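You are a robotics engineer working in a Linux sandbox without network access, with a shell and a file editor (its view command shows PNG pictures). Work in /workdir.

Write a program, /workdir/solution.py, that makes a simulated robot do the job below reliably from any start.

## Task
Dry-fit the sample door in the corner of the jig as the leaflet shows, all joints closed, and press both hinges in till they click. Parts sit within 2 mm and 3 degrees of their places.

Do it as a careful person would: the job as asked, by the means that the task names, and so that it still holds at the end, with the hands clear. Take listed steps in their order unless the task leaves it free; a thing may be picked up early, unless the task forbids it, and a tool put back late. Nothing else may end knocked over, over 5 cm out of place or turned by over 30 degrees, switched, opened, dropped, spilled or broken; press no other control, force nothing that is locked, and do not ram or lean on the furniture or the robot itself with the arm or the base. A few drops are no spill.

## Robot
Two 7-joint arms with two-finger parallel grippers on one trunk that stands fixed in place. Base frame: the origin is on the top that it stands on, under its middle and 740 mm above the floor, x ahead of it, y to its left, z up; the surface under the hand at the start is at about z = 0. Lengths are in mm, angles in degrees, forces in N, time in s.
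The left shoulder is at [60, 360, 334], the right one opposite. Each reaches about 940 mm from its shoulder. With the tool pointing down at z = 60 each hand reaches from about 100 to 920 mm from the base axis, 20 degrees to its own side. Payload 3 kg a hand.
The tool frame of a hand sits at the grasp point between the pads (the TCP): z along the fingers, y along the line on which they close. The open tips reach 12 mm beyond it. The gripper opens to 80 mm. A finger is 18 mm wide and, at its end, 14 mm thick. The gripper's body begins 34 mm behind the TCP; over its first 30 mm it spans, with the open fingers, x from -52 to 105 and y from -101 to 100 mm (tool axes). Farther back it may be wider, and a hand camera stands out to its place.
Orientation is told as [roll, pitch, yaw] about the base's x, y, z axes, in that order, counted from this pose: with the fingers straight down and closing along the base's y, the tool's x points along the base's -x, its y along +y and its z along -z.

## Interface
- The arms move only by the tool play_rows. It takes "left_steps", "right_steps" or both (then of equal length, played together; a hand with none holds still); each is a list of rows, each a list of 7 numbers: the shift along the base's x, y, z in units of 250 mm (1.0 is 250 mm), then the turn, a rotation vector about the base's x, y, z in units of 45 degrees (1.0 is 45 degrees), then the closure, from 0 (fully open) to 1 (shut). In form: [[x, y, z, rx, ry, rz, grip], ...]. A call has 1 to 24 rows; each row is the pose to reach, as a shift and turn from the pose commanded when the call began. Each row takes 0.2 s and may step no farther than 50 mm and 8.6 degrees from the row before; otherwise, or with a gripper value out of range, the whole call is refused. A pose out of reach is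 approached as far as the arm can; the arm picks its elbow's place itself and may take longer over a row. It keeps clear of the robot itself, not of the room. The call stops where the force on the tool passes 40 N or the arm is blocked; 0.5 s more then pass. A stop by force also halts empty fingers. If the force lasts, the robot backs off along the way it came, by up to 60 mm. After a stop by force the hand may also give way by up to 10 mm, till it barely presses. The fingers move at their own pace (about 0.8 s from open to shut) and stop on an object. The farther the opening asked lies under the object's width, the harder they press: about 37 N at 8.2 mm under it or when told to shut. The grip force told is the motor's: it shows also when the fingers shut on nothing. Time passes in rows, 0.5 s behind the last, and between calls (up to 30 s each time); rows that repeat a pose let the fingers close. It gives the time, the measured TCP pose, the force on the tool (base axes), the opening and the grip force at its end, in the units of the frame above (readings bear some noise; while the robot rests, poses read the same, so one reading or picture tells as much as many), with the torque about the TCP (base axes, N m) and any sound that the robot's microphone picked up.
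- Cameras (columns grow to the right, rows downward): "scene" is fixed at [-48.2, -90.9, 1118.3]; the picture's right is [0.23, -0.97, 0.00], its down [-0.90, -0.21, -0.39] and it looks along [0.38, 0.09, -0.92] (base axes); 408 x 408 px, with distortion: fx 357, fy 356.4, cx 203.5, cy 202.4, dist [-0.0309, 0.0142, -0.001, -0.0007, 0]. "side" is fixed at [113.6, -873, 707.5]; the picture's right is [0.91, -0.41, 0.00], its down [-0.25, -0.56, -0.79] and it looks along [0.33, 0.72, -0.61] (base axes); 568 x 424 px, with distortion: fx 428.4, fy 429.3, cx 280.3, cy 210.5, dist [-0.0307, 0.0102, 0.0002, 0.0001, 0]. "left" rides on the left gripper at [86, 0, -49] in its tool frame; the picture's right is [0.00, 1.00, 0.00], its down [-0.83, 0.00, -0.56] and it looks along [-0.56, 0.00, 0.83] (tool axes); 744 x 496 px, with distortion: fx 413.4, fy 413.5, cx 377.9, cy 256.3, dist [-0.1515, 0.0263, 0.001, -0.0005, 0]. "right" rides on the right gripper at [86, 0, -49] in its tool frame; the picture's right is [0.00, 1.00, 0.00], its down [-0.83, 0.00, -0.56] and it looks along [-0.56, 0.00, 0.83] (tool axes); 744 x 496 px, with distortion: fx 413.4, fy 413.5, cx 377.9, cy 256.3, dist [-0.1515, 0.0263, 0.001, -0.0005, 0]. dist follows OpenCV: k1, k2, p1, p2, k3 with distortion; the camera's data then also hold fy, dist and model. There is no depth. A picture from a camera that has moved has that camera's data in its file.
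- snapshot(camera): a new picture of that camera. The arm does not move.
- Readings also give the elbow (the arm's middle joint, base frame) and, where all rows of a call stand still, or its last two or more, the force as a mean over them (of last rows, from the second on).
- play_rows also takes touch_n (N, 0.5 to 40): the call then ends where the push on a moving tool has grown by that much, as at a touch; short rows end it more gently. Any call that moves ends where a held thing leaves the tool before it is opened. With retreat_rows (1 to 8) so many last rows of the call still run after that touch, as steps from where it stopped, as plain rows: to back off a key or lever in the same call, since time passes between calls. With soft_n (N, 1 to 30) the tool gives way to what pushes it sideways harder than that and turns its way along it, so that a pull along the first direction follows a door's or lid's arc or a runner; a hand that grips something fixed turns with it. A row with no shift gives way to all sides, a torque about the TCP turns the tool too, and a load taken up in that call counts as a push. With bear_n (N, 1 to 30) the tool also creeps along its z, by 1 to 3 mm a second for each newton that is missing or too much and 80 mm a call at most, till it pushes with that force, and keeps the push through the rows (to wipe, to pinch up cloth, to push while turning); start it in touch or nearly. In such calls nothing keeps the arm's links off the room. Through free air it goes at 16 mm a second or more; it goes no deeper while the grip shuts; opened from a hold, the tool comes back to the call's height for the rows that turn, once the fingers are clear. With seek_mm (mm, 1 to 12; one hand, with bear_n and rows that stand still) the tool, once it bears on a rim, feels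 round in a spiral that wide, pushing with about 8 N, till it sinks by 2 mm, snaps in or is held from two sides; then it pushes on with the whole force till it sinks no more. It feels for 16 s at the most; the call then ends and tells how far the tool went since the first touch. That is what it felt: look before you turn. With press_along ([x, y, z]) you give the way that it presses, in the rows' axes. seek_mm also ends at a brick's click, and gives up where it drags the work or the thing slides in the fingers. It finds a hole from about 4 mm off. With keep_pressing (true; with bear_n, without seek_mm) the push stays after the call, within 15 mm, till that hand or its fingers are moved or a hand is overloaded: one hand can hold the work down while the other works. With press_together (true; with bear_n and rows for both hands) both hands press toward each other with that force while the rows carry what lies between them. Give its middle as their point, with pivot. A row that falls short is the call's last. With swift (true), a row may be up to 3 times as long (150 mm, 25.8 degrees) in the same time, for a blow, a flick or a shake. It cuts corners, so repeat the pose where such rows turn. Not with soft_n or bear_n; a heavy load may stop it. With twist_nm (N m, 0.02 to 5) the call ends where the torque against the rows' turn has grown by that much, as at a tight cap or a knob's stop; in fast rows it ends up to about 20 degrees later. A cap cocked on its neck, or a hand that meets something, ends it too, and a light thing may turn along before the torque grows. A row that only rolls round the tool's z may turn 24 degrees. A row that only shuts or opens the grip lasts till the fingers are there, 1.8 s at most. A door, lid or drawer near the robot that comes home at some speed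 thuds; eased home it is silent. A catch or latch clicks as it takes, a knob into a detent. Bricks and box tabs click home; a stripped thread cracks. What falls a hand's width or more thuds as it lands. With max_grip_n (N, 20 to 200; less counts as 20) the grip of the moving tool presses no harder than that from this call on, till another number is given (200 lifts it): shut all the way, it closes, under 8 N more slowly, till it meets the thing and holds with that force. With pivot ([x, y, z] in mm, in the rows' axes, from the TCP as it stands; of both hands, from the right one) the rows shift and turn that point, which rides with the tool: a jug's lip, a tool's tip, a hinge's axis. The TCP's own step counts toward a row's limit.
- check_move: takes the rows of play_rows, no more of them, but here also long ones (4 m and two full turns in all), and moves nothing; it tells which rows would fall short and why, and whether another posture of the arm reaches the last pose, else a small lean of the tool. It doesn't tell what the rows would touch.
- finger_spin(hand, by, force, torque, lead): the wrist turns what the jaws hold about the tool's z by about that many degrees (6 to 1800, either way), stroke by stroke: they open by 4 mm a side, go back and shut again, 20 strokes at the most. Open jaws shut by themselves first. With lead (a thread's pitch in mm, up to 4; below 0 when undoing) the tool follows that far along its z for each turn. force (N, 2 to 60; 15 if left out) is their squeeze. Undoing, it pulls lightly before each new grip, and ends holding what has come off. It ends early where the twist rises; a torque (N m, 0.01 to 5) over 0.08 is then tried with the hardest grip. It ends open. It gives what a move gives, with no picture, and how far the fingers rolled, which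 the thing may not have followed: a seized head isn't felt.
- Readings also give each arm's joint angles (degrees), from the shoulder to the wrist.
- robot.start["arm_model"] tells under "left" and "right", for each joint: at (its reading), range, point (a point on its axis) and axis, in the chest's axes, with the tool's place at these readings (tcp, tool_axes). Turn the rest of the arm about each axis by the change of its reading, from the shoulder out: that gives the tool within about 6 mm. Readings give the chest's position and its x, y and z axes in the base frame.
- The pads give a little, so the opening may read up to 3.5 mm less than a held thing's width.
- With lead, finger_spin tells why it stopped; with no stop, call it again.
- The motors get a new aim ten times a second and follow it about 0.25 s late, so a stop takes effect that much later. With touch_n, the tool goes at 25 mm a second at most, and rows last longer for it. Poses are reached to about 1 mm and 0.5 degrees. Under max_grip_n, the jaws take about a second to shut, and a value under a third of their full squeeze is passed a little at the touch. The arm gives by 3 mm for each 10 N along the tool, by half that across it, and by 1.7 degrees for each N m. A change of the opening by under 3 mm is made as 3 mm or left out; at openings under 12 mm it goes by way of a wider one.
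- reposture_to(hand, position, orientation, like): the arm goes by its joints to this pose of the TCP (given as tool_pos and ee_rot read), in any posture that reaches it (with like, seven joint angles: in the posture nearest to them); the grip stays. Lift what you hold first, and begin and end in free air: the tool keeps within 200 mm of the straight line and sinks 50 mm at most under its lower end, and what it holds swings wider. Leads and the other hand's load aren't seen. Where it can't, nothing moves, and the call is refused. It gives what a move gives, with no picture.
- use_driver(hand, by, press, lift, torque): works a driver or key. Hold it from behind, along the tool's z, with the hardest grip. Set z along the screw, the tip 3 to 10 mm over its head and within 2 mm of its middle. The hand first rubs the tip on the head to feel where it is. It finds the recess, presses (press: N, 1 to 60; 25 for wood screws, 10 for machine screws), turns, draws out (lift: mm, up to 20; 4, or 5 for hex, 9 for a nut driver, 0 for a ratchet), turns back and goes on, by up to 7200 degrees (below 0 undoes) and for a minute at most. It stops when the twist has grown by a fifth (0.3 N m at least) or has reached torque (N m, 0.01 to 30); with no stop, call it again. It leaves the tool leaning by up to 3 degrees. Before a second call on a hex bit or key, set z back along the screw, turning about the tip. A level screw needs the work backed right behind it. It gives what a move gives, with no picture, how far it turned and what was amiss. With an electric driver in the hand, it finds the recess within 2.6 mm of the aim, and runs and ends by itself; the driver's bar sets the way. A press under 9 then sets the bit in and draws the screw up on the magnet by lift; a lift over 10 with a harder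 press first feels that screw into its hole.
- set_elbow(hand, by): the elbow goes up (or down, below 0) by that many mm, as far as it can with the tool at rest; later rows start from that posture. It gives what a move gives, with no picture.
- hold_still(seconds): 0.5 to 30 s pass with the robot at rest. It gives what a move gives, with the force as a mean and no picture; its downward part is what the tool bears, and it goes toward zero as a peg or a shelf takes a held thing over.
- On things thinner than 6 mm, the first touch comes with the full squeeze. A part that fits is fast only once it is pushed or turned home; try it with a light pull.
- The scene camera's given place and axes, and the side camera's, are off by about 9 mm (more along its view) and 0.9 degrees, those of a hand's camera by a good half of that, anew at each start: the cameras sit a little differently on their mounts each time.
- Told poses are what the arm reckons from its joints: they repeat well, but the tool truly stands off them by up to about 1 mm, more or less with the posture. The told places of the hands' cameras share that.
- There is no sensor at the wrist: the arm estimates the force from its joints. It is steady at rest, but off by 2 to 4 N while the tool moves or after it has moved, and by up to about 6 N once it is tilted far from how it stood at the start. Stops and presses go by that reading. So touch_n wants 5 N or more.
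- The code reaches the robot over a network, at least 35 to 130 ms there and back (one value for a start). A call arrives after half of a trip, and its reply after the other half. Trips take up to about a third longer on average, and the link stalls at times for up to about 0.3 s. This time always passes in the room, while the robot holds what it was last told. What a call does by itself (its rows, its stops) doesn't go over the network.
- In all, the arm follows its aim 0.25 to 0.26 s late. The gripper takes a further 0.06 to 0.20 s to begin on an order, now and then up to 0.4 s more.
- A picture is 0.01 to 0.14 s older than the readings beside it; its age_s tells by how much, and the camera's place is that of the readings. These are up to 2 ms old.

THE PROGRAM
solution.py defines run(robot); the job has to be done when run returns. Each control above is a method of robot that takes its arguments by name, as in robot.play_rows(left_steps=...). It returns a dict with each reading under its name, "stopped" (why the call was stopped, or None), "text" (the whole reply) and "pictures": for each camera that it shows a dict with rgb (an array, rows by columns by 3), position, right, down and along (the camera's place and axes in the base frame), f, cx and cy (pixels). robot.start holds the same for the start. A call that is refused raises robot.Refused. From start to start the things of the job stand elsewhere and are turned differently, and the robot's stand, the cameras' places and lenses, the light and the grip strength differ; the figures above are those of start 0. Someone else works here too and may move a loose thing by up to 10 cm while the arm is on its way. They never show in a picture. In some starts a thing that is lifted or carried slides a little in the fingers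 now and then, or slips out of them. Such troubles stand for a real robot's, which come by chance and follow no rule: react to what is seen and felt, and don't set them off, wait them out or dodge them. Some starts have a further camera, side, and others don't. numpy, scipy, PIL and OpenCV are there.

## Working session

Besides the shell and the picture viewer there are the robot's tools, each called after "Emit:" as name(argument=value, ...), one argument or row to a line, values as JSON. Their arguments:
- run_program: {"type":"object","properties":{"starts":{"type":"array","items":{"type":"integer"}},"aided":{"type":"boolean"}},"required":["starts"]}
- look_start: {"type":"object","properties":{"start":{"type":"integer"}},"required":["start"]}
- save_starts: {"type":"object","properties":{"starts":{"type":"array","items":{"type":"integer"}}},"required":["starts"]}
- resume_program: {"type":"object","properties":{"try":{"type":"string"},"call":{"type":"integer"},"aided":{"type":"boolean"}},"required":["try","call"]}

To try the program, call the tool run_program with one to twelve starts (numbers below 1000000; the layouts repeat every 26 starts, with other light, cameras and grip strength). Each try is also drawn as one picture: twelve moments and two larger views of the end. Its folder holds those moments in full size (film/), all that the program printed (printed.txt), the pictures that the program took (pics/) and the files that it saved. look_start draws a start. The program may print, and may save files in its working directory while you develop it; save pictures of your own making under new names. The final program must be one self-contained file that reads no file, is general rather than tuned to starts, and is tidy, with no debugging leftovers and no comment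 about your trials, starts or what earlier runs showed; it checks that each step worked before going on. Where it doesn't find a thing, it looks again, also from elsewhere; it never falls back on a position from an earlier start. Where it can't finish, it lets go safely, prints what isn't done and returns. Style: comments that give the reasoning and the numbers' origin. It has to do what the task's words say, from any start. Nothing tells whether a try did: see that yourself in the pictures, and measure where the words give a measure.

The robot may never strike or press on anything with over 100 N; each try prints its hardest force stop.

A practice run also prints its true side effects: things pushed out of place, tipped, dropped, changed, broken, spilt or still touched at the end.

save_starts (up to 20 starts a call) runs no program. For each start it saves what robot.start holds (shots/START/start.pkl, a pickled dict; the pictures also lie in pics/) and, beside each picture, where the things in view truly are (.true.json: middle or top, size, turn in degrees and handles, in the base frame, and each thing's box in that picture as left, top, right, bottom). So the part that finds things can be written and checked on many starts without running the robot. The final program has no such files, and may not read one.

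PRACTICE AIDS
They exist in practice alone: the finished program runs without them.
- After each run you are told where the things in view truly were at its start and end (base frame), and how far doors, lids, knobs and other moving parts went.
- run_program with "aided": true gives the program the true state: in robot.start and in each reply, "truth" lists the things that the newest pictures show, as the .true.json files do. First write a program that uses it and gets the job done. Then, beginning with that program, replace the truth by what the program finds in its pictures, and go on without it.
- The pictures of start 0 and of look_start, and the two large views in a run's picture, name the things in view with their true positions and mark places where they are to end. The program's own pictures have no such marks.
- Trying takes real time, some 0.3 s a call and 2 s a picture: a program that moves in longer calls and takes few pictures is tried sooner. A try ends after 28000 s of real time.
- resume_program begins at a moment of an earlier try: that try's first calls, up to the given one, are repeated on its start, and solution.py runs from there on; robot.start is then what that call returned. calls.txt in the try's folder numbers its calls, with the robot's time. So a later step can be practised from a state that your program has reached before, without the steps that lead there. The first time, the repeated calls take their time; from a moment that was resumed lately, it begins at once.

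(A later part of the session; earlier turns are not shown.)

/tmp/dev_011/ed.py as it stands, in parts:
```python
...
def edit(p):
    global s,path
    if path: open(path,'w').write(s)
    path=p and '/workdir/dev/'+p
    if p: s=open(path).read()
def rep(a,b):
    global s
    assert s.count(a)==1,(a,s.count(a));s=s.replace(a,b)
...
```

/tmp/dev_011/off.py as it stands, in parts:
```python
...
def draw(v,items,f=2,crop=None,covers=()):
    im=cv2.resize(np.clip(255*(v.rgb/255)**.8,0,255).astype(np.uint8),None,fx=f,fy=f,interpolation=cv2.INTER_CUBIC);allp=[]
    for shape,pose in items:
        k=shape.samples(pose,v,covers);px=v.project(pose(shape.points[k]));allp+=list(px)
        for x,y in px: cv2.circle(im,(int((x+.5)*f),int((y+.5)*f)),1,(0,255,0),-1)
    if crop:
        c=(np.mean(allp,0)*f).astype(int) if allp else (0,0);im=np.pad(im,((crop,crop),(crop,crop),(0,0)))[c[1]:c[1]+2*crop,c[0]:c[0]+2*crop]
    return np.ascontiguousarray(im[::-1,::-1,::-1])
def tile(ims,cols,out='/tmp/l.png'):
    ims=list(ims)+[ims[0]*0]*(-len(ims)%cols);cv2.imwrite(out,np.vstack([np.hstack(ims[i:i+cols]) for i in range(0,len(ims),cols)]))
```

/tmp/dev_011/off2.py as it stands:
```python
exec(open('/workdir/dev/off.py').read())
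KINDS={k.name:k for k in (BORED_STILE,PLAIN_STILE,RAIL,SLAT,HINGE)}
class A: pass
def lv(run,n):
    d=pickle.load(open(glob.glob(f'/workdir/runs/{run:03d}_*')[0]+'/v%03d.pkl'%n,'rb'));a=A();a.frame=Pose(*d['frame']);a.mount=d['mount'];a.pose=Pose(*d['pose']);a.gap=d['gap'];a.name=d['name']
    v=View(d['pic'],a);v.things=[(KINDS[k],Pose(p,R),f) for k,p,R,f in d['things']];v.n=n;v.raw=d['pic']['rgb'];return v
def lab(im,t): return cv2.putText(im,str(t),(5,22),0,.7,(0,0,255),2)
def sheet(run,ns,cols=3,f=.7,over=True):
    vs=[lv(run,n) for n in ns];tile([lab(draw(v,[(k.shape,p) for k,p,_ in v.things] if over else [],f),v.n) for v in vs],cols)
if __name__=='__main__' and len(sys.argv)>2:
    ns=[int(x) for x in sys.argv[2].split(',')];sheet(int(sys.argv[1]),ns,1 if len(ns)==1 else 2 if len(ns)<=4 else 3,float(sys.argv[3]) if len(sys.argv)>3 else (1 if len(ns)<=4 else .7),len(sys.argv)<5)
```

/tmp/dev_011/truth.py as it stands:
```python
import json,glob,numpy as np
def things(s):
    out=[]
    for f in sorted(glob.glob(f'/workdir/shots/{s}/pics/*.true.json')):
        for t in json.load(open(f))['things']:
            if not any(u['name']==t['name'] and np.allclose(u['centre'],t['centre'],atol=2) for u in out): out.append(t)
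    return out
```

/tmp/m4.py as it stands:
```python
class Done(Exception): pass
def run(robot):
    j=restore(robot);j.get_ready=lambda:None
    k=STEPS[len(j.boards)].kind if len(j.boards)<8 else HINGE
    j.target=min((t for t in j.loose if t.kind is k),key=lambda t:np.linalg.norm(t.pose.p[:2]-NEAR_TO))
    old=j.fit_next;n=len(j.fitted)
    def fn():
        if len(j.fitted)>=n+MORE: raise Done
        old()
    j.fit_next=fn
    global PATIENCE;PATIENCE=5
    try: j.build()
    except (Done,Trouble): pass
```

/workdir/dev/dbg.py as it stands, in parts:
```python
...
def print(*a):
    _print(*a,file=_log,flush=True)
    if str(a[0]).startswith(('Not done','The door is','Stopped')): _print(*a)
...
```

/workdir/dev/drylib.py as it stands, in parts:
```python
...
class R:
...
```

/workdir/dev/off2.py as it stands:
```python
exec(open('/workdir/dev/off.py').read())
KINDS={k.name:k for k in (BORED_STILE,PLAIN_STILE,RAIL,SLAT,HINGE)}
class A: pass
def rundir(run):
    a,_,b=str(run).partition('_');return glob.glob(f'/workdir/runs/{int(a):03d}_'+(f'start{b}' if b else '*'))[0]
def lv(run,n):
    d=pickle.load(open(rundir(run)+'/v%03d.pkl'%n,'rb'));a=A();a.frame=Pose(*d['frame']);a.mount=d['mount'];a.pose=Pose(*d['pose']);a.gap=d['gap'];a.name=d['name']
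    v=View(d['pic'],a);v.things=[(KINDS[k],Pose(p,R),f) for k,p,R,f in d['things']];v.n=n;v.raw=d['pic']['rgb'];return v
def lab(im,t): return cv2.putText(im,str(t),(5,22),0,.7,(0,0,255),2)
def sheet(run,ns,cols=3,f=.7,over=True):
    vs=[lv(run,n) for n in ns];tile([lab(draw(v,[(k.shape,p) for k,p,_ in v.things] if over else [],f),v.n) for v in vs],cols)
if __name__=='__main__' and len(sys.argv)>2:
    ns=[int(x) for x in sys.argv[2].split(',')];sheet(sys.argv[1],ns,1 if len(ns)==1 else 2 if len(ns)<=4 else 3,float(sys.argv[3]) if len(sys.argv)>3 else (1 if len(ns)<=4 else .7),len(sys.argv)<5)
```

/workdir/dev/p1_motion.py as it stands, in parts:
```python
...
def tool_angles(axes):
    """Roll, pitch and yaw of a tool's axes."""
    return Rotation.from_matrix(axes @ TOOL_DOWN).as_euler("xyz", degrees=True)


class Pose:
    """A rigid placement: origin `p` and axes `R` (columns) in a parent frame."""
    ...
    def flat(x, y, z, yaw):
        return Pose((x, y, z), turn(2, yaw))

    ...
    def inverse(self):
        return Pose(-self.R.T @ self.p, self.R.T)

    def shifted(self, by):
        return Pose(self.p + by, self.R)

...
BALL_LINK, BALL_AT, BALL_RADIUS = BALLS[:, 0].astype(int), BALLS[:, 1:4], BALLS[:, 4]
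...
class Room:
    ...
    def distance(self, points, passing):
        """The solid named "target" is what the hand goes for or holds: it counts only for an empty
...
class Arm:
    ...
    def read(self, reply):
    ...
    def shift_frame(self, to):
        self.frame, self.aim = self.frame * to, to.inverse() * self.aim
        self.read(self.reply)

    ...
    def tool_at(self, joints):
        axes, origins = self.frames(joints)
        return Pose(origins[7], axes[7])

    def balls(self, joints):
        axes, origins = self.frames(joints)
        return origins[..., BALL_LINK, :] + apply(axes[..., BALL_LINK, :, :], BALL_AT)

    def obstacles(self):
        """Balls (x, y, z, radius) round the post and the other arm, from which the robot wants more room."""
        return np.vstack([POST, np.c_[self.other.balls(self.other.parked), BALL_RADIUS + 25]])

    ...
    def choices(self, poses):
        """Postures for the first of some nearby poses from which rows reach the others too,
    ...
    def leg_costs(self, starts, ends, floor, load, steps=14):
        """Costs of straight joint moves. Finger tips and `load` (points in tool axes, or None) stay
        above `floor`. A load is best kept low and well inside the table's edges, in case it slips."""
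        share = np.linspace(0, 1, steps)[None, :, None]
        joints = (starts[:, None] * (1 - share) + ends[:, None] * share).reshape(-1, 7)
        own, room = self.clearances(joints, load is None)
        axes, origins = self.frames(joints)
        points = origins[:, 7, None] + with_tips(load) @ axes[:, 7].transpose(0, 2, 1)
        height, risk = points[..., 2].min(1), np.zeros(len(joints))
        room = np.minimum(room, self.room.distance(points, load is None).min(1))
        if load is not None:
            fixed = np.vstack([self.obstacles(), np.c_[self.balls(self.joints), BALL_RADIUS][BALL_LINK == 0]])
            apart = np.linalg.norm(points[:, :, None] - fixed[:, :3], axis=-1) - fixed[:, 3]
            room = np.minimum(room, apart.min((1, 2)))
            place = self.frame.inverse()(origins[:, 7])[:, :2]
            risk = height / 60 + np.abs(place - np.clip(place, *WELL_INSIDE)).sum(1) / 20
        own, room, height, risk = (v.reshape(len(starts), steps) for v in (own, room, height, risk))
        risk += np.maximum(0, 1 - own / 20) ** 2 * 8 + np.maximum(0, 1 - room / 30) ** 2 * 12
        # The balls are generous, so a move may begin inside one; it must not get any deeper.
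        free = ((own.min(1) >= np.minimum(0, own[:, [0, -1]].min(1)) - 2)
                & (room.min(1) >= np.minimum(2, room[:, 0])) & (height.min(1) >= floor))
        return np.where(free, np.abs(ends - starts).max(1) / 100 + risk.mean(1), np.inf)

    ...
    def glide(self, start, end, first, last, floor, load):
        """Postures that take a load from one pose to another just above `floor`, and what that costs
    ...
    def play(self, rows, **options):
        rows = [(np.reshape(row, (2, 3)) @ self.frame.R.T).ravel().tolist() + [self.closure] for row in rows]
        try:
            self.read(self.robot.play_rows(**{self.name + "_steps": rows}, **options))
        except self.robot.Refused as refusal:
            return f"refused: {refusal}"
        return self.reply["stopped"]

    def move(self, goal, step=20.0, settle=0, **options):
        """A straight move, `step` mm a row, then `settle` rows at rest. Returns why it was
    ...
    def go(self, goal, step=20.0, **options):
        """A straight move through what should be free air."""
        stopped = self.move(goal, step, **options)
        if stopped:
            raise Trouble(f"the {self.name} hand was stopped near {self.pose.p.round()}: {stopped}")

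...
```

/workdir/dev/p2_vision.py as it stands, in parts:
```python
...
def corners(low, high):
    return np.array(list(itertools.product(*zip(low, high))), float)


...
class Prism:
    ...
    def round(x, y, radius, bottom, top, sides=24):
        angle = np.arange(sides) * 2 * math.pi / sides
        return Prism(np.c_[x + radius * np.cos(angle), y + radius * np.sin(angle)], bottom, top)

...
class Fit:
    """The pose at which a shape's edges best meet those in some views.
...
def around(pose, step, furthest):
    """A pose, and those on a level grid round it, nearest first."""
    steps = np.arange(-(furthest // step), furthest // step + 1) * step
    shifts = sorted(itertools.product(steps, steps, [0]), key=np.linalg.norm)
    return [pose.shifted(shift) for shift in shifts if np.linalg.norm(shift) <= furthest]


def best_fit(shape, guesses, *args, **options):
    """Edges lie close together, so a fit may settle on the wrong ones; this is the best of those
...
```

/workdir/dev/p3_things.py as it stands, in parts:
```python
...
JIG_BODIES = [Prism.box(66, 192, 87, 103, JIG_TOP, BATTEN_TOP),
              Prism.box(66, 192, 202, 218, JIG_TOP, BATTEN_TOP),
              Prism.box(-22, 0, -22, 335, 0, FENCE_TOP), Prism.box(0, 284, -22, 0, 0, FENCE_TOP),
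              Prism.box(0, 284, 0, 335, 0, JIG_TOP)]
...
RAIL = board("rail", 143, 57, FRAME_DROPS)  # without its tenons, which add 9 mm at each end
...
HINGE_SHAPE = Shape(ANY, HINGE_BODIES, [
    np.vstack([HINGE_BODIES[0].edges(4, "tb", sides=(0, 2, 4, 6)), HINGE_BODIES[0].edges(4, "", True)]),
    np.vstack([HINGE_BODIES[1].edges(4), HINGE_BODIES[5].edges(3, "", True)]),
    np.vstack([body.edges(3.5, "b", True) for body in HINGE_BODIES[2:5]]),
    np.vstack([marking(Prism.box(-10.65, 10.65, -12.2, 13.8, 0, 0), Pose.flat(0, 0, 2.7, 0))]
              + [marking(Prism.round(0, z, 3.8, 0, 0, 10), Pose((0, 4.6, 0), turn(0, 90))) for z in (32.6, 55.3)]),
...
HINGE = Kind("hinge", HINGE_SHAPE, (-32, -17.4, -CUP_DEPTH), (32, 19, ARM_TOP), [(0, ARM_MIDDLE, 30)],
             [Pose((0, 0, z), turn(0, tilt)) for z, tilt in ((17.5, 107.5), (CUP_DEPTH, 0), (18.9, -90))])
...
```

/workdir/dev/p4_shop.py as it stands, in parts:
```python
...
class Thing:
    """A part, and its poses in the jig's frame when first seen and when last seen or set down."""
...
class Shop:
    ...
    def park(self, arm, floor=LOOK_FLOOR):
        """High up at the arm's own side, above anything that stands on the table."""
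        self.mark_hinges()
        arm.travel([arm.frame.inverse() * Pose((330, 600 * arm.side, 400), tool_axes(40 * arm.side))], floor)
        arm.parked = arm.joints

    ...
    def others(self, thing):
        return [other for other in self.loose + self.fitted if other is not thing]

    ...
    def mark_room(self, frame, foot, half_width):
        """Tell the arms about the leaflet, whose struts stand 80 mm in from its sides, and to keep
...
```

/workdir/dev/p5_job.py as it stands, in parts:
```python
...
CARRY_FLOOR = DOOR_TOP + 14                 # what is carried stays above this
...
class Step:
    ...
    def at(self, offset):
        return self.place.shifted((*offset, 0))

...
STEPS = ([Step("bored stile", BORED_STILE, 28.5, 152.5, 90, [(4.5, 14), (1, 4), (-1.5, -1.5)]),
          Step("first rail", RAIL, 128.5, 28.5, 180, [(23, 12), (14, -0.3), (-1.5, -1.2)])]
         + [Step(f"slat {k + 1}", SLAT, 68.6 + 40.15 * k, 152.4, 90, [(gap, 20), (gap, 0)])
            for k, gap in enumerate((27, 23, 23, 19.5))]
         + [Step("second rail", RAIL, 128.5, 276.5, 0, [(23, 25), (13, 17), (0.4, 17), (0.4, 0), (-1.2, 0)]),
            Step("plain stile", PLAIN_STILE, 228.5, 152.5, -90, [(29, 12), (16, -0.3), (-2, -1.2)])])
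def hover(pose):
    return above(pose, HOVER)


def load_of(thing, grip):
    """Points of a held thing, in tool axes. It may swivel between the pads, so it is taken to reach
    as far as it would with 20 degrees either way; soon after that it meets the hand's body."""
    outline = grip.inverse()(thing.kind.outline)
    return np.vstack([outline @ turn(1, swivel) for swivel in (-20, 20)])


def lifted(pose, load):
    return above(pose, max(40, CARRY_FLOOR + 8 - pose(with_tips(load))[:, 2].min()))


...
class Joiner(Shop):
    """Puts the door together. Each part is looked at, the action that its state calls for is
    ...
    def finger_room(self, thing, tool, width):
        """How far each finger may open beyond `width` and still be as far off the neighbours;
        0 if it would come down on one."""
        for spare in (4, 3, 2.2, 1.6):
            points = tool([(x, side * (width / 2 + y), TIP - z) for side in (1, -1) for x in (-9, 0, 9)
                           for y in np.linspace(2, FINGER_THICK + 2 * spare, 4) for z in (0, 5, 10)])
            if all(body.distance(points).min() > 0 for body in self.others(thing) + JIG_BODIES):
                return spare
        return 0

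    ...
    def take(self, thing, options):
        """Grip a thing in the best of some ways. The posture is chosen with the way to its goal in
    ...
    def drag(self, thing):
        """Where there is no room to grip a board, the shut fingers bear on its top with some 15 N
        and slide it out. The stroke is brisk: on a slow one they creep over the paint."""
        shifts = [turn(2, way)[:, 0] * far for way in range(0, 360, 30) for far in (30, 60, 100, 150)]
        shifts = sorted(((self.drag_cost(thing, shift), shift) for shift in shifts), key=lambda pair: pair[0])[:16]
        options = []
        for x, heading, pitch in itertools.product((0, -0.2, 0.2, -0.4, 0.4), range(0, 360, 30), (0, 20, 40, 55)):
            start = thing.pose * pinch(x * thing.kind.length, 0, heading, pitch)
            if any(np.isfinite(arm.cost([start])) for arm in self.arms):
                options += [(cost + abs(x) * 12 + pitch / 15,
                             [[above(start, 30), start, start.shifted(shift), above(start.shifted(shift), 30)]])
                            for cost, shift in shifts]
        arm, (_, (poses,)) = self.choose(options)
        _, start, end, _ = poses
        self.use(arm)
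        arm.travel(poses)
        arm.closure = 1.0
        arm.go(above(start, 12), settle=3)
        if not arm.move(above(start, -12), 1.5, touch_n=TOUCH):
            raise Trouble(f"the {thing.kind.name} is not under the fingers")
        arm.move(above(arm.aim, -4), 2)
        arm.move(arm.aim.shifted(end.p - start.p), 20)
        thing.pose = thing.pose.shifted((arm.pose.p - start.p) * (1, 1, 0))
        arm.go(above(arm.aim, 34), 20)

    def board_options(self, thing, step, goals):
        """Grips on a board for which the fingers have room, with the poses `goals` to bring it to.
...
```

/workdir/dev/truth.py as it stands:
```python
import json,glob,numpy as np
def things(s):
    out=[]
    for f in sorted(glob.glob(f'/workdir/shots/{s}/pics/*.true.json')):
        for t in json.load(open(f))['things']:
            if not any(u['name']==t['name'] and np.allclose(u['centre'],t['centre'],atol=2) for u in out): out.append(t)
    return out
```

```bash
cd /workdir; cat > /tmp/h4.py <<'E'
import sys
sys.argv=['x','15']
exec(open('/workdir/dev/drylib.py').read())
v=lv('32_145',56)
r=R();j=Joiner(r);r.arms={a.name:a for a in j.arms}
for a in j.arms: a.shift_frame(v.arm.frame)
for a in j.arms: j.park(a,340)
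for k,p,f in v.things: t=Thing(k,p);(j.fitted if f else j.loose).append(t)
j.mark_room(j.arms[0].frame,Pose.flat(-44,157,0,90),240)
t=[t for t in j.loose if t.kind is RAIL][0];print(t.pose.p,t.pose.yaw)
step=STEPS[6]
arm,grip,put=j.take(t,j.board_options(t,step,[step.at(step.way[0])]))
print(grip.p,tool_angles(grip.R),arm.joints.round(),'logged hover',v.arm.pose.p,tool_angles(v.arm.pose.R))
load=load_of(t,grip);arm.go(lifted(arm.aim,load),12)
poses = [lifted(put, load), put, hover(put)]
c,chain=arm.glide(arm.aim, poses[0], (np.zeros(1), arm.joints[None]), arm.choices(poses), CARRY_FLOOR, load)
print(c)
for a,b in zip(chain,chain[1:]):
    print('leg',a.round(),b.round())
    for s in np.linspace(0,1,6):
        q=a+(b-a)*s;tl=arm.tool_at(q);pts=tl(load);real=(tl*grip.inverse())(corners((-80.5,-28.5,-19),(80.5,28.5,0)))
        B=np.c_[arm.balls(arm.joints),BALL_RADIUS][BALL_LINK==0]
        print('   ',tl.p.round(),tool_angles(tl.R).round(),'model %.0f'%(np.linalg.norm(pts[:,None]-B[:,:3],axis=-1)-B[:,3]).min(),'real r %.0f z %.0f'%(np.hypot(real[:,0]-60,real[:,1]-360).min(),real[:,2].min()))
E
OMP_NUM_THREADS=1 python3 /tmp/h4.py | head -40
```

```text
[ 286.59 -299.81   19.  ] -175.38607264746994
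[15.    0.    5.61] [ 0. 12.  0.] [ -41.   23.   10.  157.  139.  -14. -165.] logged hover [ 271.49 -301.43  105.5 ] [ 0.   -9.8   4.69]
infTraceback (most recent call last):
  File "/tmp/h4.py", line 18, in <module>
    for a,b in zip(chain,chain[1:]):
                         ~~~~~^^^^
TypeError: 'NoneType' object is not subscriptable
```

```bash
cd /workdir; sed -i 's/arm,grip,put=j.take(t,j.board_options(t,step,\[step.at(step.way\[0\])\]))/arm,grip,put=j.take(t,[j.grip_option(t,pinch(15,8,180,-10),57,0,step.at(step.way[0]))])/' /tmp/h4.py; OMP_NUM_THREADS=1 python3 /tmp/h4.py | head -50
```

```text
[ 286.59 -299.81   19.  ] -175.38607264746994
[15.    0.    5.38] [  0. -10. 180.] [ -12.   25.  -46.  161. -126.  -12. -105.] logged hover [ 271.49 -301.43  105.5 ] [ 0.   -9.8   4.69]
39.19225174952717
leg [  27.   18.  -79.  159. -157.  -26.  -69.] [  46.   14.  -78.  160. -159.  -28.  -41.]
    [178. 509. 105.] [   0.  -10. -175.] model 42 real r 116 z 81
    [188. 497. 107.] [  -0.  -10. -174.] model 33 real r 105 z 82
    [196. 484. 108.] [   0.  -10. -173.] model 26 real r 95 z 83
    [204. 471. 109.] [   0.  -10. -172.] model 20 real r 87 z 84
    [210. 457. 110.] [   0.  -10. -170.] model 15 real r 80 z 86
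    [215. 443. 111.] [   0.  -10. -169.] model 13 real r 76 z 87
leg [  46.   14.  -78.  160. -159.  -28.  -41.] [  39.    8.  -54.  158. -161.  -28.   -5.]
    [215. 443. 111.] [   0.  -10. -169.] model 13 real r 76 z 87
    [222. 430. 110.] [   0.  -10. -166.] model 15 real r 79 z 86
    [229. 417. 110.] [   0.  -10. -163.] model 22 real r 86 z 85
    [235. 403. 110.] [   0.  -10. -159.] model 20 real r 84 z 85
    [241. 390. 110.] [   0.  -10. -156.] model 20 real r 84 z 86
    [246. 376. 111.] [   0.  -10. -153.] model 24 real r 88 z 87
leg [  39.    8.  -54.  158. -161.  -28.   -5.] [  24.    7.  -26.  156. -157.  -27.   27.]
    [246. 376. 111.] [   0.  -10. -153.] model 24 real r 88 z 87
    [252. 363. 111.] [  -0.  -10. -148.] model 31 real r 98 z 86
    [258. 350. 110.] [  -0.  -10. -144.] model 42 real r 112 z 85
    [263. 337. 110.] [  -0.  -10. -139.] model 55 real r 129 z 85
    [267. 323. 111.] [  -0.  -10. -134.] model 71 real r 147 z 86
    [271. 309. 111.] [   0.  -10. -130.] model 88 real r 167 z 87
leg [  24.    7.  -26.  156. -157.  -27.   27.] [  39.    7.  -30.  154. -146.  -24.   55.]
    [271. 309. 111.] [   0.  -10. -130.] model 88 real r 167 z 87
    [276. 296. 111.] [  -0.  -10. -124.] model 106 real r 188 z 86
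    [280. 283. 111.] [   0.  -10. -119.] model 122 real r 210 z 86
    [284. 269. 111.] [   0.  -10. -113.] model 134 real r 224 z 86
    [287. 256. 111.] [   0.  -10. -108.] model 140 real r 222 z 86
    [290. 242. 111.] [   0.  -10. -102.] model 142 real r 221 z 87
leg [  39.    7.  -30.  154. -146.  -24.   55.] [  71.    9.  -50.  152. -135.  -21.   87.]
    [290. 242. 111.] [   0.  -10. -102.] model 142 real r 221 z 87
    [292. 229. 111.] [ -0. -10. -96.] model 144 real r 220 z 86
    [295. 216. 110.] [ -0. -10. -90.] model 147 real r 221 z 85
    [298. 203. 110.] [ -0.  -9. -84.] model 150 real r 224 z 85
    [300. 189. 111.] [ -0. -10. -79.] model 155 real r 228 z 86
    [301. 175. 111.] [ -0. -10. -73.] model 162 real r 235 z 87
leg [  71.    9.  -50.  152. -135.  -21.   87.] [ 105.   25.  -73.  148. -115.  -29.  111.]
    [301. 175. 111.] [ -0. -10. -73.] model 162 real r 235 z 87
    [299. 164. 107.] [ -1.  -9. -67.] model 165 real r 237 z 80
    [299. 153. 104.] [ -1.  -8. -61.] model 172 real r 244 z 76
    [300. 140. 104.] [ -1.  -8. -56.] model 183 real r 255 z 75
    [303. 125. 106.] [ -1.  -8. -50.] model 197 real r 270 z 79
    [307. 108. 111.] [ -0. -10. -45.] model 216 real r 288 z 87
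leg [ 105.   25.  -73.  148. -115.  -29.  111.] [ 147.  -17. -104.  155.  -63.   22.   79.]
    [307. 108. 111.] [ -0. -10. -45.] model 216 real r 288 z 87
    [331.  62. 140.] [  0. -21. -42.] model 267 real r 338 z 103
    [347.  34. 162.] [ -1. -27. -37.] model 300 real r 369 z 119
    [352.  24. 166.] [ -2. -27. -30.] model 310 real r 379 z 122
```

```bash
cd /workdir; sed -n 72,90p runs/032_start145/log.txt | cut -c1-200; grep -h -E "offset .* t([1-9][0-9]|[5-9])\.[0-9]" runs/0{16,20,22,30,32}_*/log.txt | cut -c1-100 | head -20
```

```text
t576 second rail offset [109.89, -513.27, 2.4] yaw 20.31 t23.5
t581 REVIEW (0.1 -0.1 0.1) (-0.0 -0.2 0.0) (-0.0 0.2 0.1) (-0.0 -1.0 -0.1) (-0.0 0.7 0.1) (-0.5 1.3 -0.0)
  best measure [64] [ 238.1 -242.5   33.4] y18.8 t23.5 moved [-0.5 -6.2  0. ] s0.70 w0.92 k63.25
  fit measure [64] [ 238.  -242.1   33.2] y18.7 t23.6 moved [-0.1  0.4 -0.2] s0.65 w0.83 k63.25 
  side not seen -1
  best measure [65] [ 238.6 -234.9   33.4] y19.9 t23.5 moved [0.1 1.4 0. ] s0.65 w0.14 k0.44
 groove rail [ 238.6 -236.3   33.4] y20.2 t23.5 False
t598 second rail offset [110.06, -512.82, 2.4] yaw 20.22 t23.5
 > lay
  best measure [66] [ 243.7 -243.8   33.4] y31.2 t23.5 moved [ 5.1 -7.5  0. ] s0.18 w0.00 k1.48
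  best measure [68] [151.1 300.2  31. ] y0.1 t0.0 moved [ 0.6 -1.3  0. ] s0.87 w0.21 k0.30
 groove rail [150.5 301.5  31. ] y180.0 t0.0 True
t642 second rail offset [22.03, 25.03, 0.0] yaw 180.00  t0.0
 > lay
t684 second rail offset [24.4, 25.72, 0.0] yaw 0.28  t0.0
 > slide [0. 0.]
t704 second rail offset [-0.01, 0.64, 0.0] yaw 0.17  t0.0
t706 REVIEW (-0.6 0.6 -0.0) (-0.3 0.2 0.0) (0.0 0.0 0.0) (0.0 0.0 0.0) (0.0 0.0 0.0) (-1.0 1.8 0.2) (-0.3 1.1 0.3)
 groove plain stile [  78.3 -185.6   19. ] y178.1 t0.0 True
t787 bored stile offset [-4.17, 12.17, 9.87] yaw -179.66 t17.5
t802 bored stile offset [-3.89, 12.19, 9.87] yaw -179.65 t17.5
t812 bored stile offset [-3.38, 12.0, 9.64] yaw 0.32 t16.4
t816 bored stile offset [-1.53, 12.11, 9.64] yaw 0.26 t16.4
t832 bored stile offset [-3.5, 11.94, 9.64] yaw 0.42 t16.4
t839 bored stile offset [-2.2, 12.0, 9.64] yaw -179.93 t16.4
t845 bored stile offset [-3.43, 12.12, 9.64] yaw -179.68 t16.4
t850 bored stile offset [-2.77, 12.06, 9.64] yaw -179.72 t16.4
t857 bored stile offset [-1.54, 12.06, 9.64] yaw -179.74 t16.4
t863 bored stile offset [-2.79, 12.04, 9.64] yaw -179.71 t16.4
t867 bored stile offset [-1.74, 12.05, 9.64] yaw -179.70 t16.4
t872 bored stile offset [-2.73, 12.05, 9.64] yaw -179.72 t16.4
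t876 bored stile offset [-1.47, 12.12, 9.64] yaw -179.71 t16.4
t892 bored stile offset [-3.72, 11.85, 9.64] yaw -179.57 t16.4
t897 bored stile offset [-1.55, 12.07, 9.64] yaw -179.69 t16.4
t902 bored stile offset [-3.54, 12.01, 9.64] yaw -179.66 t16.4
t915 bored stile offset [-2.73, 12.17, 9.64] yaw -179.68 t16.4
t921 bored stile offset [-2.0, 12.04, 9.64] yaw -179.55 t16.4
t926 bored stile offset [-1.59, 11.99, 9.64] yaw -179.70 t16.4
t930 bored stile offset [-1.77, 11.19, 9.64] yaw -179.64 t16.4
```

```bash
cd /workdir; python3 - <<'E'
exec(open('/workdir/dev/ed.py').read())
edit('p1_motion.py')
rep('''            fixed = np.vstack([self.obstacles(), np.c_[self.balls(self.joints), BALL_RADIUS][BALL_LINK == 0]])
''','''            # The arm's own foot gets 18 mm extra, for a rail's tenons and for the path's own play.
            foot = np.c_[self.balls(self.joints), BALL_RADIUS + 18][BALL_LINK == 0]
            fixed = np.vstack([self.obstacles(), foot])
''')
edit('p5_job.py')
rep('''        0 if it would come down on one."""''','''        0 if it would come down on one, or on the table."""''')
rep('''            if all(body.distance(points).min() > 0 for body in self.others(thing) + JIG_BODIES):''',
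'''            if min(points[:, 2].min(), *(body.distance(points).min() for body in self.others(thing) + JIG_BODIES)) > 0:''')
rep("arm.move(arm.aim.shifted(end.p - start.p), 20)","arm.move(arm.aim.shifted(end.p - start.p), 14)")
edit(None)
E
grep -n "snapshot" runs/032_start140/calls.txt | sed -n '51,53p'; grep -n "snapshot" runs/032_start141/calls.txt | sed -n '77,80p'
python3 dev/mkres.py 32_140 51 > /tmp/state.py; echo "NEAR_TO=(94,263);MORE=1" >> /tmp/state.py; dev/build.sh dbg.py /tmp/state.py /tmp/m4.py; cat dev/build.sh
```

```text
306:306 460.1 s snapshot
322:322 480.8 s snapshot
325:325 483.8 s snapshot
491:491 736.5 s snapshot
493:493 737.8 s snapshot
497:497 743.5 s snapshot
503:503 754.0 s snapshot
2090 ../solution.py
#!/bin/bash
# usage: build.sh [extra files...]
cd /workdir/dev; cat p[0-9]_*.py "$@" > ../solution.py; python3 -m py_compile ../solution.py && wc -l ../solution.py
```

Emit:
resume_program(
  try="032_start140",
  call=322,
)

```text
start 140: the program ran to its end; ended at 566 s after 67 calls; force stops 0; side effects: none; picture: runs/033_start140/film.png
truly, at the start (base frame, mm): bored stile middle [462.0, 301.0, 10.0], turned -1.0 degrees; door rail middle [223.0, 468.0, 10.0], turned -5.0 degrees; door rail middle [521.0, 463.0, 10.0], turned 179.0 degrees; plain stile middle [377.0, 388.0, 10.0], turned 0.0 degrees; beaded slat middle [187.0, -242.0, 15.0], turned -114.0 degrees; beaded slat middle [250.0, -274.0, 15.0], turned -116.0 degrees; beaded slat middle [314.0, -302.0, 15.0], turned -114.0 degrees; beaded slat middle [377.0, -333.0, 15.0], turned -116.0 degrees; cup hinge middle [609.0, -261.0, 9.0], turned -75.0 degrees; cup hinge middle [539.0, -423.0, 9.0], turned -79.0 degrees; leaflet middle [647.0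, 29.0, 133.0], turned -91.0 degrees; palm sander switch middle [899.0, -367.0, 223.0], turned to -0.0 degrees (shut 0.0, open 50.0); line laser switch middle [915.0, 90.0, 273.0], turned to -0.0 degrees (shut 0.0, open 50.0); palm sander middle [957.0, -297.0, 221.0], turned -130.0 degrees; line laser middle [920.0, 85.0, 211.0], turned -90.0 degrees; toe kick clip middle [495.0, -521.0, 14.0], turned -96.0 degrees
truly, at the end (base frame, mm): bored stile middle [472.0, 57.0, 22.0], turned -90.0 degrees; door rail middle [223.0, 468.0, 10.0], turned -5.0 degrees; door rail middle [372.0, 181.0, 22.0], turned 0.0 degrees; plain stile middle [377.0, 388.0, 10.0], turned 0.0 degrees; beaded slat middle [312.0, 57.0, 21.0], turned -90.0 degrees; beaded slat middle [352.0, 56.0, 21.0], turned 90.0 degrees; beaded slat middle [392.0, 56.0, 21.0], turned -90.0 degrees; beaded slat middle [432.0, 56.0, 21.0], turned -90.0 degrees; cup hinge middle [609.0, -261.0, 9.0], turned -75.0 degrees; cup hinge middle [539.0, -423.0, 9.0], turned -79.0 degrees; leaflet middle [647.0, 29.0, 133.0], turned -91.0 degrees; leg mount middle [273.0, -602.0, 28.0], turned 0.0 degrees; leg mount middle [387.0, -602.0, 28.0], turned 0.0 degrees; leg mount middle [273.0, -522.0, 28.0], turned 0.0 degrees; leg mount middle [387.0, -522.0, 28.0], turned 0.0 degrees; drilled board middle [330.0, -562.0, 10.0], turned -90.0 degrees
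truly, parts that move: palm sander switch turns from 0 (shut) to 50 (open) degrees: -0 at the start, -0 to -0 on the way, -0 at the end; line laser switch turns from 0 (shut) to 50 (open) degrees: -0 at the start, -0 to -0 on the way, -0 at the end; moisture meter power button slides from 0 (shut) to 3 (open) mm: -0 at the start, -0 to -0 on the way, -0 at the end; sander pad turns from 0 (shut) to 360 (open) degrees: -0 at the start, -0 to -0 on the way, -0 at the end
```

```bash
cd /workdir; cut -c1-190 runs/033_start140/log.txt | head -40; python3 dev/mkres.py 32_141 77 > /tmp/state.py; echo "NEAR_TO=(-44,650);MORE=1" >> /tmp/state.py; dev/build.sh dbg.py /tmp/state.py /tmp/m4.py
```

```text
  best measure [1] [ 88.9 262.8 129.6] y-154.8 t1.4 moved [-5.3 -0.5  0. ] s0.14 w0.06 k1.12
  fit measure [1] [ 89.3 262.3 130.3] y-154.4 t1.3 moved [ 0.4 -0.5  0.7] s0.10 w0.06 k1.41 
 > search
  best measure [3] [108.7 307.6  18. ] y169.2 t0.0 moved [ 2.8 -1.2  0. ] s0.46 w0.00 k2.32
  fit measure [3] [108.1 306.2  24.1] y169.3 t0.2 moved [-0.6 -1.4  6.1] s0.46 w0.00 k4.01 
  best measure [3] [108.8 309.4  28.3] y169.2 t26.8 moved [-3.9  2.5 10.3] s0.97 w0.92 k2.04
t489 slat 4 offset [-80.3, 157.03, 3.69] yaw 79.22 t26.8
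t492 REVIEW (0.0 -0.2 -0.1) (-0.1 -0.2 0.0) (0.0 0.8 -0.2) (0.0 0.9 -0.2) (-0.4 0.8 -0.3)
t494 slat 4 offset [-80.37, 156.98, 3.69] yaw 79.19 t26.8
 > lay
  move l t519 aim [208.6 188.5  31.1] d [-0.  0.  0.] F [-0.6 -1.3 -1.5] gap 38.8 J [53, 19, 2, 152, -4, 9, -31] stopped in row 7 (left hand): the force on the tool changed by as much as w 
  best measure [7] [207.6 159.6  24.6] y90.6 t0.0 moved [-1.   1.1  0. ] s0.50 w0.00 k1.87
  best measure [7] [209.1 161.   20.7] y90.6 t11.2 moved [ 1.5  5.4 -3.9] s1.00 w1.00 k1.31
t525 slat 4 offset [20.06, 8.63, -3.92] yaw 0.60 t11.2
 > push 0 [0. 0.]
t541 slat 4 offset [-0.11, 8.7, 0.0] yaw -0.59  t0.0
 > push 1 [0. 0.]
t554 slat 4 offset [0.12, 0.41, 0.0] yaw -0.81  t0.0
 > push 0 [0. 0.]
  OTHER POSTURE l [24, 1, 31, 161, -1, 18, 55] [42, 0, 12, 161, 0, 19, 55]
t565 slat 4 offset [-0.35, 0.27, 0.0] yaw -0.52  t0.0
t566 REVIEW (-0.2 -0.1 -0.2) (0.2 -0.4 0.1) (0.0 0.8 -0.1) (0.0 0.9 -0.2) (0.0 0.8 -0.3) (-0.8 0.4 -0.4)
2090 ../solution.py
```

Emit:
resume_program(
  try="032_start141",
  call=493,
)

```text
start 141: the program ran to its end; ended at 975 s after 131 calls; force stops 0; side effects: none; picture: runs/034_start141/film.png
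truly, at the start (base frame, mm): bored stile middle [308.0, 369.0, 10.0], turned 4.0 degrees; door rail middle [264.0, 542.0, 10.0], turned -6.0 degrees; door rail middle [592.0, 432.0, 10.0], turned -15.0 degrees; plain stile middle [276.0, 453.0, 10.0], turned 1.0 degrees; beaded slat middle [212.0, -232.0, 15.0], turned -98.0 degrees; beaded slat middle [281.0, -244.0, 15.0], turned -99.0 degrees; beaded slat middle [350.0, -253.0, 15.0], turned -98.0 degrees; beaded slat middle [419.0, -266.0, 15.0], turned -99.0 degrees; cup hinge middle [514.0, -395.0, 9.0], turned -97.0 degrees; cup hinge middle [632.0, -223.0, 9.0], turned -40.0 degrees; leaflet middle [654.0, 103.0, 133.0], turned -90.0 degrees; toe kick clip middle [495.0, -471.0, 14.0], turned -96.0 degrees; palm sander switch middle [898.0, -318.0, 223.0], turned to -0.0 degrees (shut 0.0, open 50.0); leg mount middle [387.0, -472.0, 28.0], turned 0.0 degrees; slat rest middle [316.0, -248.0, 6.0], turned -99.0 degrees; battery pack middle [930.0, -280.0, 297.0], turned -130.0 degrees
truly, at the end (base frame, mm): bored stile middle [473.0, 107.0, 22.0], turned -90.0 degrees; door rail middle [373.0, -17.0, 22.0], turned -180.0 degrees; door rail middle [373.0, 231.0, 22.0], turned 0.0 degrees; plain stile middle [272.0, 107.0, 22.0], turned 90.0 degrees; beaded slat middle [313.0, 106.0, 21.0], turned 90.0 degrees; beaded slat middle [353.0, 108.0, 21.0], turned -90.0 degrees; beaded slat middle [393.0, 107.0, 21.0], turned -90.0 degrees; beaded slat middle [433.0, 106.0, 21.0], turned -90.0 degrees; cup hinge middle [445.0, -408.0, 18.0], turned 96.0 degrees; cup hinge middle [632.0, -223.0, 9.0], turned -40.0 degrees; toe kick clip middle [495.0, -472.0, 14.0], turned -95.0 degrees; leg mount middle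 [387.0, -472.0, 28.0], turned 0.0 degrees; toe kick clip middle [495.0, -553.0, 14.0], turned -82.0 degrees; leg mount middle [387.0, -552.0, 28.0], turned 0.0 degrees; drilled board middle [330.0, -512.0, 10.0], turned -90.0 degrees; slat rest middle [316.0, -248.0, 6.0], turned -99.0 degrees
truly, parts that move: palm sander switch turns from 0 (shut) to 50 (open) degrees: -0 at the start, -0 to -0 on the way, -0 at the end; sander pad turns from 0 (shut) to 360 (open) degrees: -0 at the start, -0 to -0 on the way, -0 at the end; moisture meter power button slides from 0 (shut) to 3 (open) mm: -0 at the start, -0 to -0 on the way, -0 at the end
```

```bash
cd /workdir; cut -c1-210 runs/034_start141/log.txt | head -60
```

```text
  best measure [1] [-43.4 657.2  17.5] y83.1 t107.5 moved [ 1.1 10.3  0. ] s0.81 w0.76 k0.23
t743 hinge [-43.4 657.2  17.5] y83.1 t107.5
t747 REVIEW (0.1 0.6 -0.0) (-0.0 0.4 -0.1) (0.0 0.0 0.0) (0.0 0.0 0.0) (0.0 0.0 0.0) (0.0 0.0 0.0) (0.0 0.6 -0.1) (0.4 0.0 -0.2)
t749 hinge [-43.  657.2  17.5] y83.2 t107.5
 > stage
  gap0 r t762 aim [-51.1 629.5  17. ] d [-0.  -0.5 -0.6] F [0.8 3.  0.6] gap 11.8 J [7, 30, -6, 132, -39, 28, -45]  
  move r t764 aim [-50.9 629.6 108.7] d [0. 0. 0.] F [-1.   2.4 -0.3] gap 0.0 J [5, 16, -2, 135, -33, 38, -53] stopped in row 8 (right hand): the held thing left the tool; the commanded  
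   TEXT stopped in row 8 (right hand): the held thing left the tool; the commanded pose is now the measured one | right joints allow a turn about the tool's z of: [230.0, -160.0] / stopped in row 8 (right hand)
  TROUBLE the right hand was stopped near [-51. 630. 109.]: stopped in row 8 (right hand): the held thing left the tool; the commanded pose is now the measured one
  best measure [5] [-38.9 664.9 109.3] y85.7 t107.4 moved [4.5 7.5 0. ] s0.27 w0.19 k0.34
  fit measure [5] [-40.9 663.6 113.3] y87.3 t111.7 moved [-2.  -1.4  4. ] s0.20 w0.06 k1.11 
 > search
t824 hinge [ 23.7 663.5  18.9] y-83.4 t90.0
t829 REVIEW (-0.3 0.7 0.1) (0.0 0.7 0.1) (0.0 0.0 0.0) (0.0 0.0 0.0) (0.0 0.0 0.0) (0.0 0.0 0.0) (-0.0 0.9 -0.0) (-0.2 0.7 0.0)
t833 hinge [ 23.7 663.5  18.9] y-83.5 t90.0
 > stage
  best measure [14] [ 24.2 663.5  18.9] y-83.4 t90.0 moved [0.5 0.  0. ] s0.63 w0.15 k0.20
  fit measure [14] [ 24.5 663.2  18.5] y-83.8 t88.9 moved [ 0.3 -0.3 -0.4] s0.48 w0.10 k1.04 
  TROUBLE the hinge is not where it was
t844 hinge [ 23.7 663.4  18.9] y-83.4 t90.0
t849 REVIEW (-0.0 0.4 0.0) (-0.0 0.2 -0.0) (0.0 0.0 0.0) (0.0 0.0 0.0) (0.0 0.0 0.0) (0.0 0.0 0.0) (0.0 0.5 -0.0) (0.4 0.0 -0.1)
  best measure [17] [ 24.4 664.   18.9] y-83.5 t90.0 moved [0.7 0.6 0. ] s0.70 w0.20 k0.23
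t851 hinge [ 24.4 664.   18.9] y-83.5 t90.0
 > stage
  best measure [18] [ 24.1 663.6  18.9] y-83.4 t90.0 moved [-0.3 -0.4  0. ] s0.68 w0.25 k0.21
  fit measure [18] [ 24.3 663.6  19.4] y-83.4 t89.4 moved [0.2 0.  0.5] s0.50 w0.20 k1.19 
  TROUBLE the hinge is not where it was
  best measure [19] [ 24.5 664.   18.9] y-83.5 t90.0 moved [ 0.1 -0.   0. ] s0.70 w0.20 k0.24
  fit measure [19] [ 25.3 664.1  19.6] y-83.4 t86.6 moved [0.8 0.1 0.7] s0.71 w0.45 k1.58 
 > search
t886 hinge [ 23.9 663.7  18.9] y-83.4 t90.0
t889 REVIEW (-0.1 0.5 0.1) (-0.0 0.8 0.2) (0.0 0.0 0.0) (0.0 0.0 0.0) (0.0 0.0 0.0) (0.0 0.0 0.0) (0.0 0.7 0.1) (0.1 0.8 0.1)
t892 hinge [ 24.1 663.7  18.9] y-83.5 t90.0
 > stage
  best measure [24] [ 25.4 663.9  18.9] y-85.4 t90.0 moved [1.3 0.1 0. ] s0.39 w0.30 k0.41
  fit measure [24] [ 24.7 663.3  18. ] y-84.0 t88.8 moved [-0.7 -0.6 -0.9] s0.51 w0.20 k1.13 
  TROUBLE the hinge is not where it was
t902 hinge [ 23.7 663.6  18.9] y-83.5 t90.0
t906 REVIEW (-0.4 -0.0 0.1) (0.0 0.7 0.0) (0.0 0.0 0.0) (0.0 0.0 0.0) (0.0 0.0 0.0) (0.0 0.0 0.0) (-0.0 0.9 -0.1) (-0.2 0.7 0.0)
  best measure [27] [ 24.3 663.7  18.9] y-83.5 t90.0 moved [0.6 0.1 0. ] s0.70 w0.20 k0.24
  fit measure [27] [ 24.9 663.8  19.6] y-83.5 t86.9 moved [0.7 0.1 0.7] s0.69 w0.50 k1.41 
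 > search
t931 hinge [ 23.6 663.7  18.9] y-83.4 t90.0
 > stage
  best measure [30] [ 24.5 663.6  18.9] y-83.8 t90.0 moved [ 0.9 -0.1  0. ] s0.45 w0.15 k0.22
  fit measure [30] [ 24.7 663.3  18.7] y-83.8 t88.9 moved [ 0.2 -0.2 -0.2] s0.50 w0.10 k0.97 
  TROUBLE the hinge is not where it was
  best measure [31] [ 24.5 663.9  18.9] y-83.5 t90.0 moved [0.9 0.2 0. ] s0.69 w0.20 k0.22
  fit measure [31] [ 25.1 664.   19.6] y-83.4 t86.9 moved [0.7 0.1 0.7] s0.71 w0.50 k1.51 
 > search
t959 hinge [ 24.  663.7  18.9] y-83.5 t90.0
t964 REVIEW (-0.0 0.4 0.0) (-0.0 0.3 -0.0) (0.0 0.0 0.0) (0.0 0.0 0.0) (0.0 0.0 0.0) (0.0 0.0 0.0) (0.0 0.5 -0.0) (0.3 0.0 -0.1)
t968 hinge [ 23.8 663.7  18.9] y-83.5 t90.0
 > stage
  best measure [36] [ 23.7 664.6  18.9] y-83.2 t90.0 moved [-0.1  0.8  0. ] s0.65 w0.15 k0.23
  fit measure [36] [ 23.7 663.1  20.7] y-83.0 t90.1 moved [-0.  -1.5  1.8] s0.68 w0.15 k1.13 
  TROUBLE the hinge is not where it was
```

```bash
cd /workdir; grep -E -A1 "gap0 .* gap 1[0-3]\." runs/*/log.txt | cut -c1-200 | head -30; cat > /tmp/h1.py <<'E'
import sys
sys.argv=sys.argv[:1]
exec(open('/workdir/dev/off2.py').read())
ims=[]
for n in (14,17,24,30,36,13):
    v=lv('34_141',n)
    p=Pose.flat(24,663.7,0,-83.5)*HINGE.rests[2]
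    f=best_fit(HINGE_SHAPE,around(p,4,12),[v]);f0=Fit(HINGE_SHAPE,p,[v],reaches=(3,2,2))
    print(n,f.pose.p.round(1),round(f.pose.yaw,1),'%.2f'%f.share,f.shares.round(2),np.bincount(HINGE_SHAPE.group,f.shown),'| %.2f'%f0.share,f0.shares.round(2))
    ims.append(draw(v,[(HINGE_SHAPE,f.pose)],3,350))
tile(ims,3)
E
python3 /tmp/h1.py
```

```text
runs/016_start54/log.txt:  gap0 r t777 aim [-174.3  464.8   17. ] d [-0.1 -0.1 -0.3] F [ 0.1 -1.3  0.9] gap 12.0 J [-24, 45, 22, 119, -35, 5, -187]  
runs/016_start54/log.txt-t805 hinge [129.  101.3  41.8] y177.2 t107.5
--
runs/016_start57/log.txt:  gap0 r t874 aim [-133.2  490.1   15.3] d [-0.2 -0.2 -0.4] F [-2.7  0.1 -1.8] gap 12.0 J [-1, 37, 4, 119, -7, 25, -144]  
runs/016_start57/log.txt-t900 hinge [129.  101.8  41.8] y178.8 t107.5
--
runs/016_start63/log.txt:  gap0 r t804 aim [-50.6 630.1  15.3] d [-0.  -0.3  0.2] F [1.5 0.6 0.1] gap 11.8 J [24, 31, -20, 135, 34, 18, 71]  
runs/016_start63/log.txt-t820 hinge [128.   97.2  41.8] y177.0 t107.5
--
runs/020_start66/log.txt:  gap0 r t817 aim [ -8.9 561.   15.3] d [ 0.7 -0.2 -0.6] F [ 0.3 -0.4  3. ] gap 11.8 J [10, 26, -2, 144, 4, 11, -78]  
runs/020_start66/log.txt-t835 hinge [127.8 205.6  41.8] y4.1 t107.5
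--
runs/020_start66/log.txt:  gap0 r t929 aim [-71.3 460.5  15.3] d [ 0.3 -0.3 -0.5] F [-0.3 -1.3  2.9] gap 11.8 J [4, 33, 11, 127, -17, 21, -58]  
runs/020_start66/log.txt-  glide cost inf
--
runs/022_start108/log.txt:  gap0 r t795 aim [-32.3 591.5  15.3] d [ 0.3 -0.1 -0. ] F [-0.2 -0.7  0.6] gap 12.1 J [2, 27, 1, 140, -2, 14, -99]  
runs/022_start108/log.txt-t816 hinge [127.9  98.6  41.8] y176.4 t107.5
--
runs/022_start115/log.txt:  gap0 r t843 aim [-49.6 630.6  15.3] d [-0.4 -0.3 -0.3] F [-1.  -1.5  1. ] gap 11.9 J [25, 32, -21, 134, 35, 19, 70]  
runs/022_start115/log.txt-t864 hinge [128.5 102.   41.8] y177.8 t107.5
--
runs/022_start117/log.txt:  gap0 r t886 aim [-12.6 505.   15.3] d [-0.5  0.1  0.1] F [-0.4  0.3  2.6] gap 11.8 J [14, 27, 0, 141, -1, 13, -76]  
runs/022_start117/log.txt-t902 hinge [154.1 206.1  41.8] y6.3 t107.5
--
runs/022_start120/log.txt:  gap0 r t918 aim [-108.9  483.1   17. ] d [ 0.2 -0.1 -0.6] F [-1.6 -1.4  1.2] gap 12.1 J [11, 38, -1, 114, 30, 40, 43]  
runs/022_start120/log.txt-t936 hinge [154.3 205.8  41.8] y0.7 t107.5
--
runs/022_start121/log.txt:  gap0 r t1302 aim [-165.3  476.5   15.3] d [0.7 0.6 0.2] F [1.1 1.7 0.9] gap 11.8 J [19, 42, -6, 108, 8, 30, -70]  
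runs/022_start121/log.txt-  move r t1319 aim [185.  210.5  39.8] d [-0.3 -0.3  0. ] F [0.4 0.3 0.9] gap 11.8 J [64, 24, -5, 139, 6, 17, 54] stopped in row 5 (right hand): the force on the tool changed
--
14 [ 24.2 663.5  18.9] -83.4 0.61 [0.7  0.74 0.63 0.15] [53. 34. 41. 20.] | 0.62 [0.73 0.71 0.63 0.15]
17 [ 24.4 664.   18.9] -83.5 0.70 [0.79 0.73 0.93 0.2 ] [38. 33. 27. 20.] | 0.70 [0.79 0.73 0.93 0.2 ]
24 [ 25.  663.7  18.9] -85.4 0.42 [0.4  0.35 0.59 0.25] [53. 34. 41. 20.] | 0.65 [0.77 0.76 0.63 0.2 ]
30 [ 20.1 663.   18.9] -83.3 0.47 [0.7  0.29 0.44 0.25] [50. 34. 41. 20.] | 0.62 [0.75 0.71 0.63 0.1 ]
36 [ 23.7 664.5  18.9] -83.2 0.66 [0.88 0.72 0.56 0.15] [50. 36. 32. 20.] | 0.64 [0.88 0.69 0.56 0.05]
13 [ 23.7 663.5  18.9] -83.5 0.73 [0.85 0.59 0.91 0.63] [39. 39. 34. 51.] | 0.72 [0.85 0.56 0.91 0.63]
```

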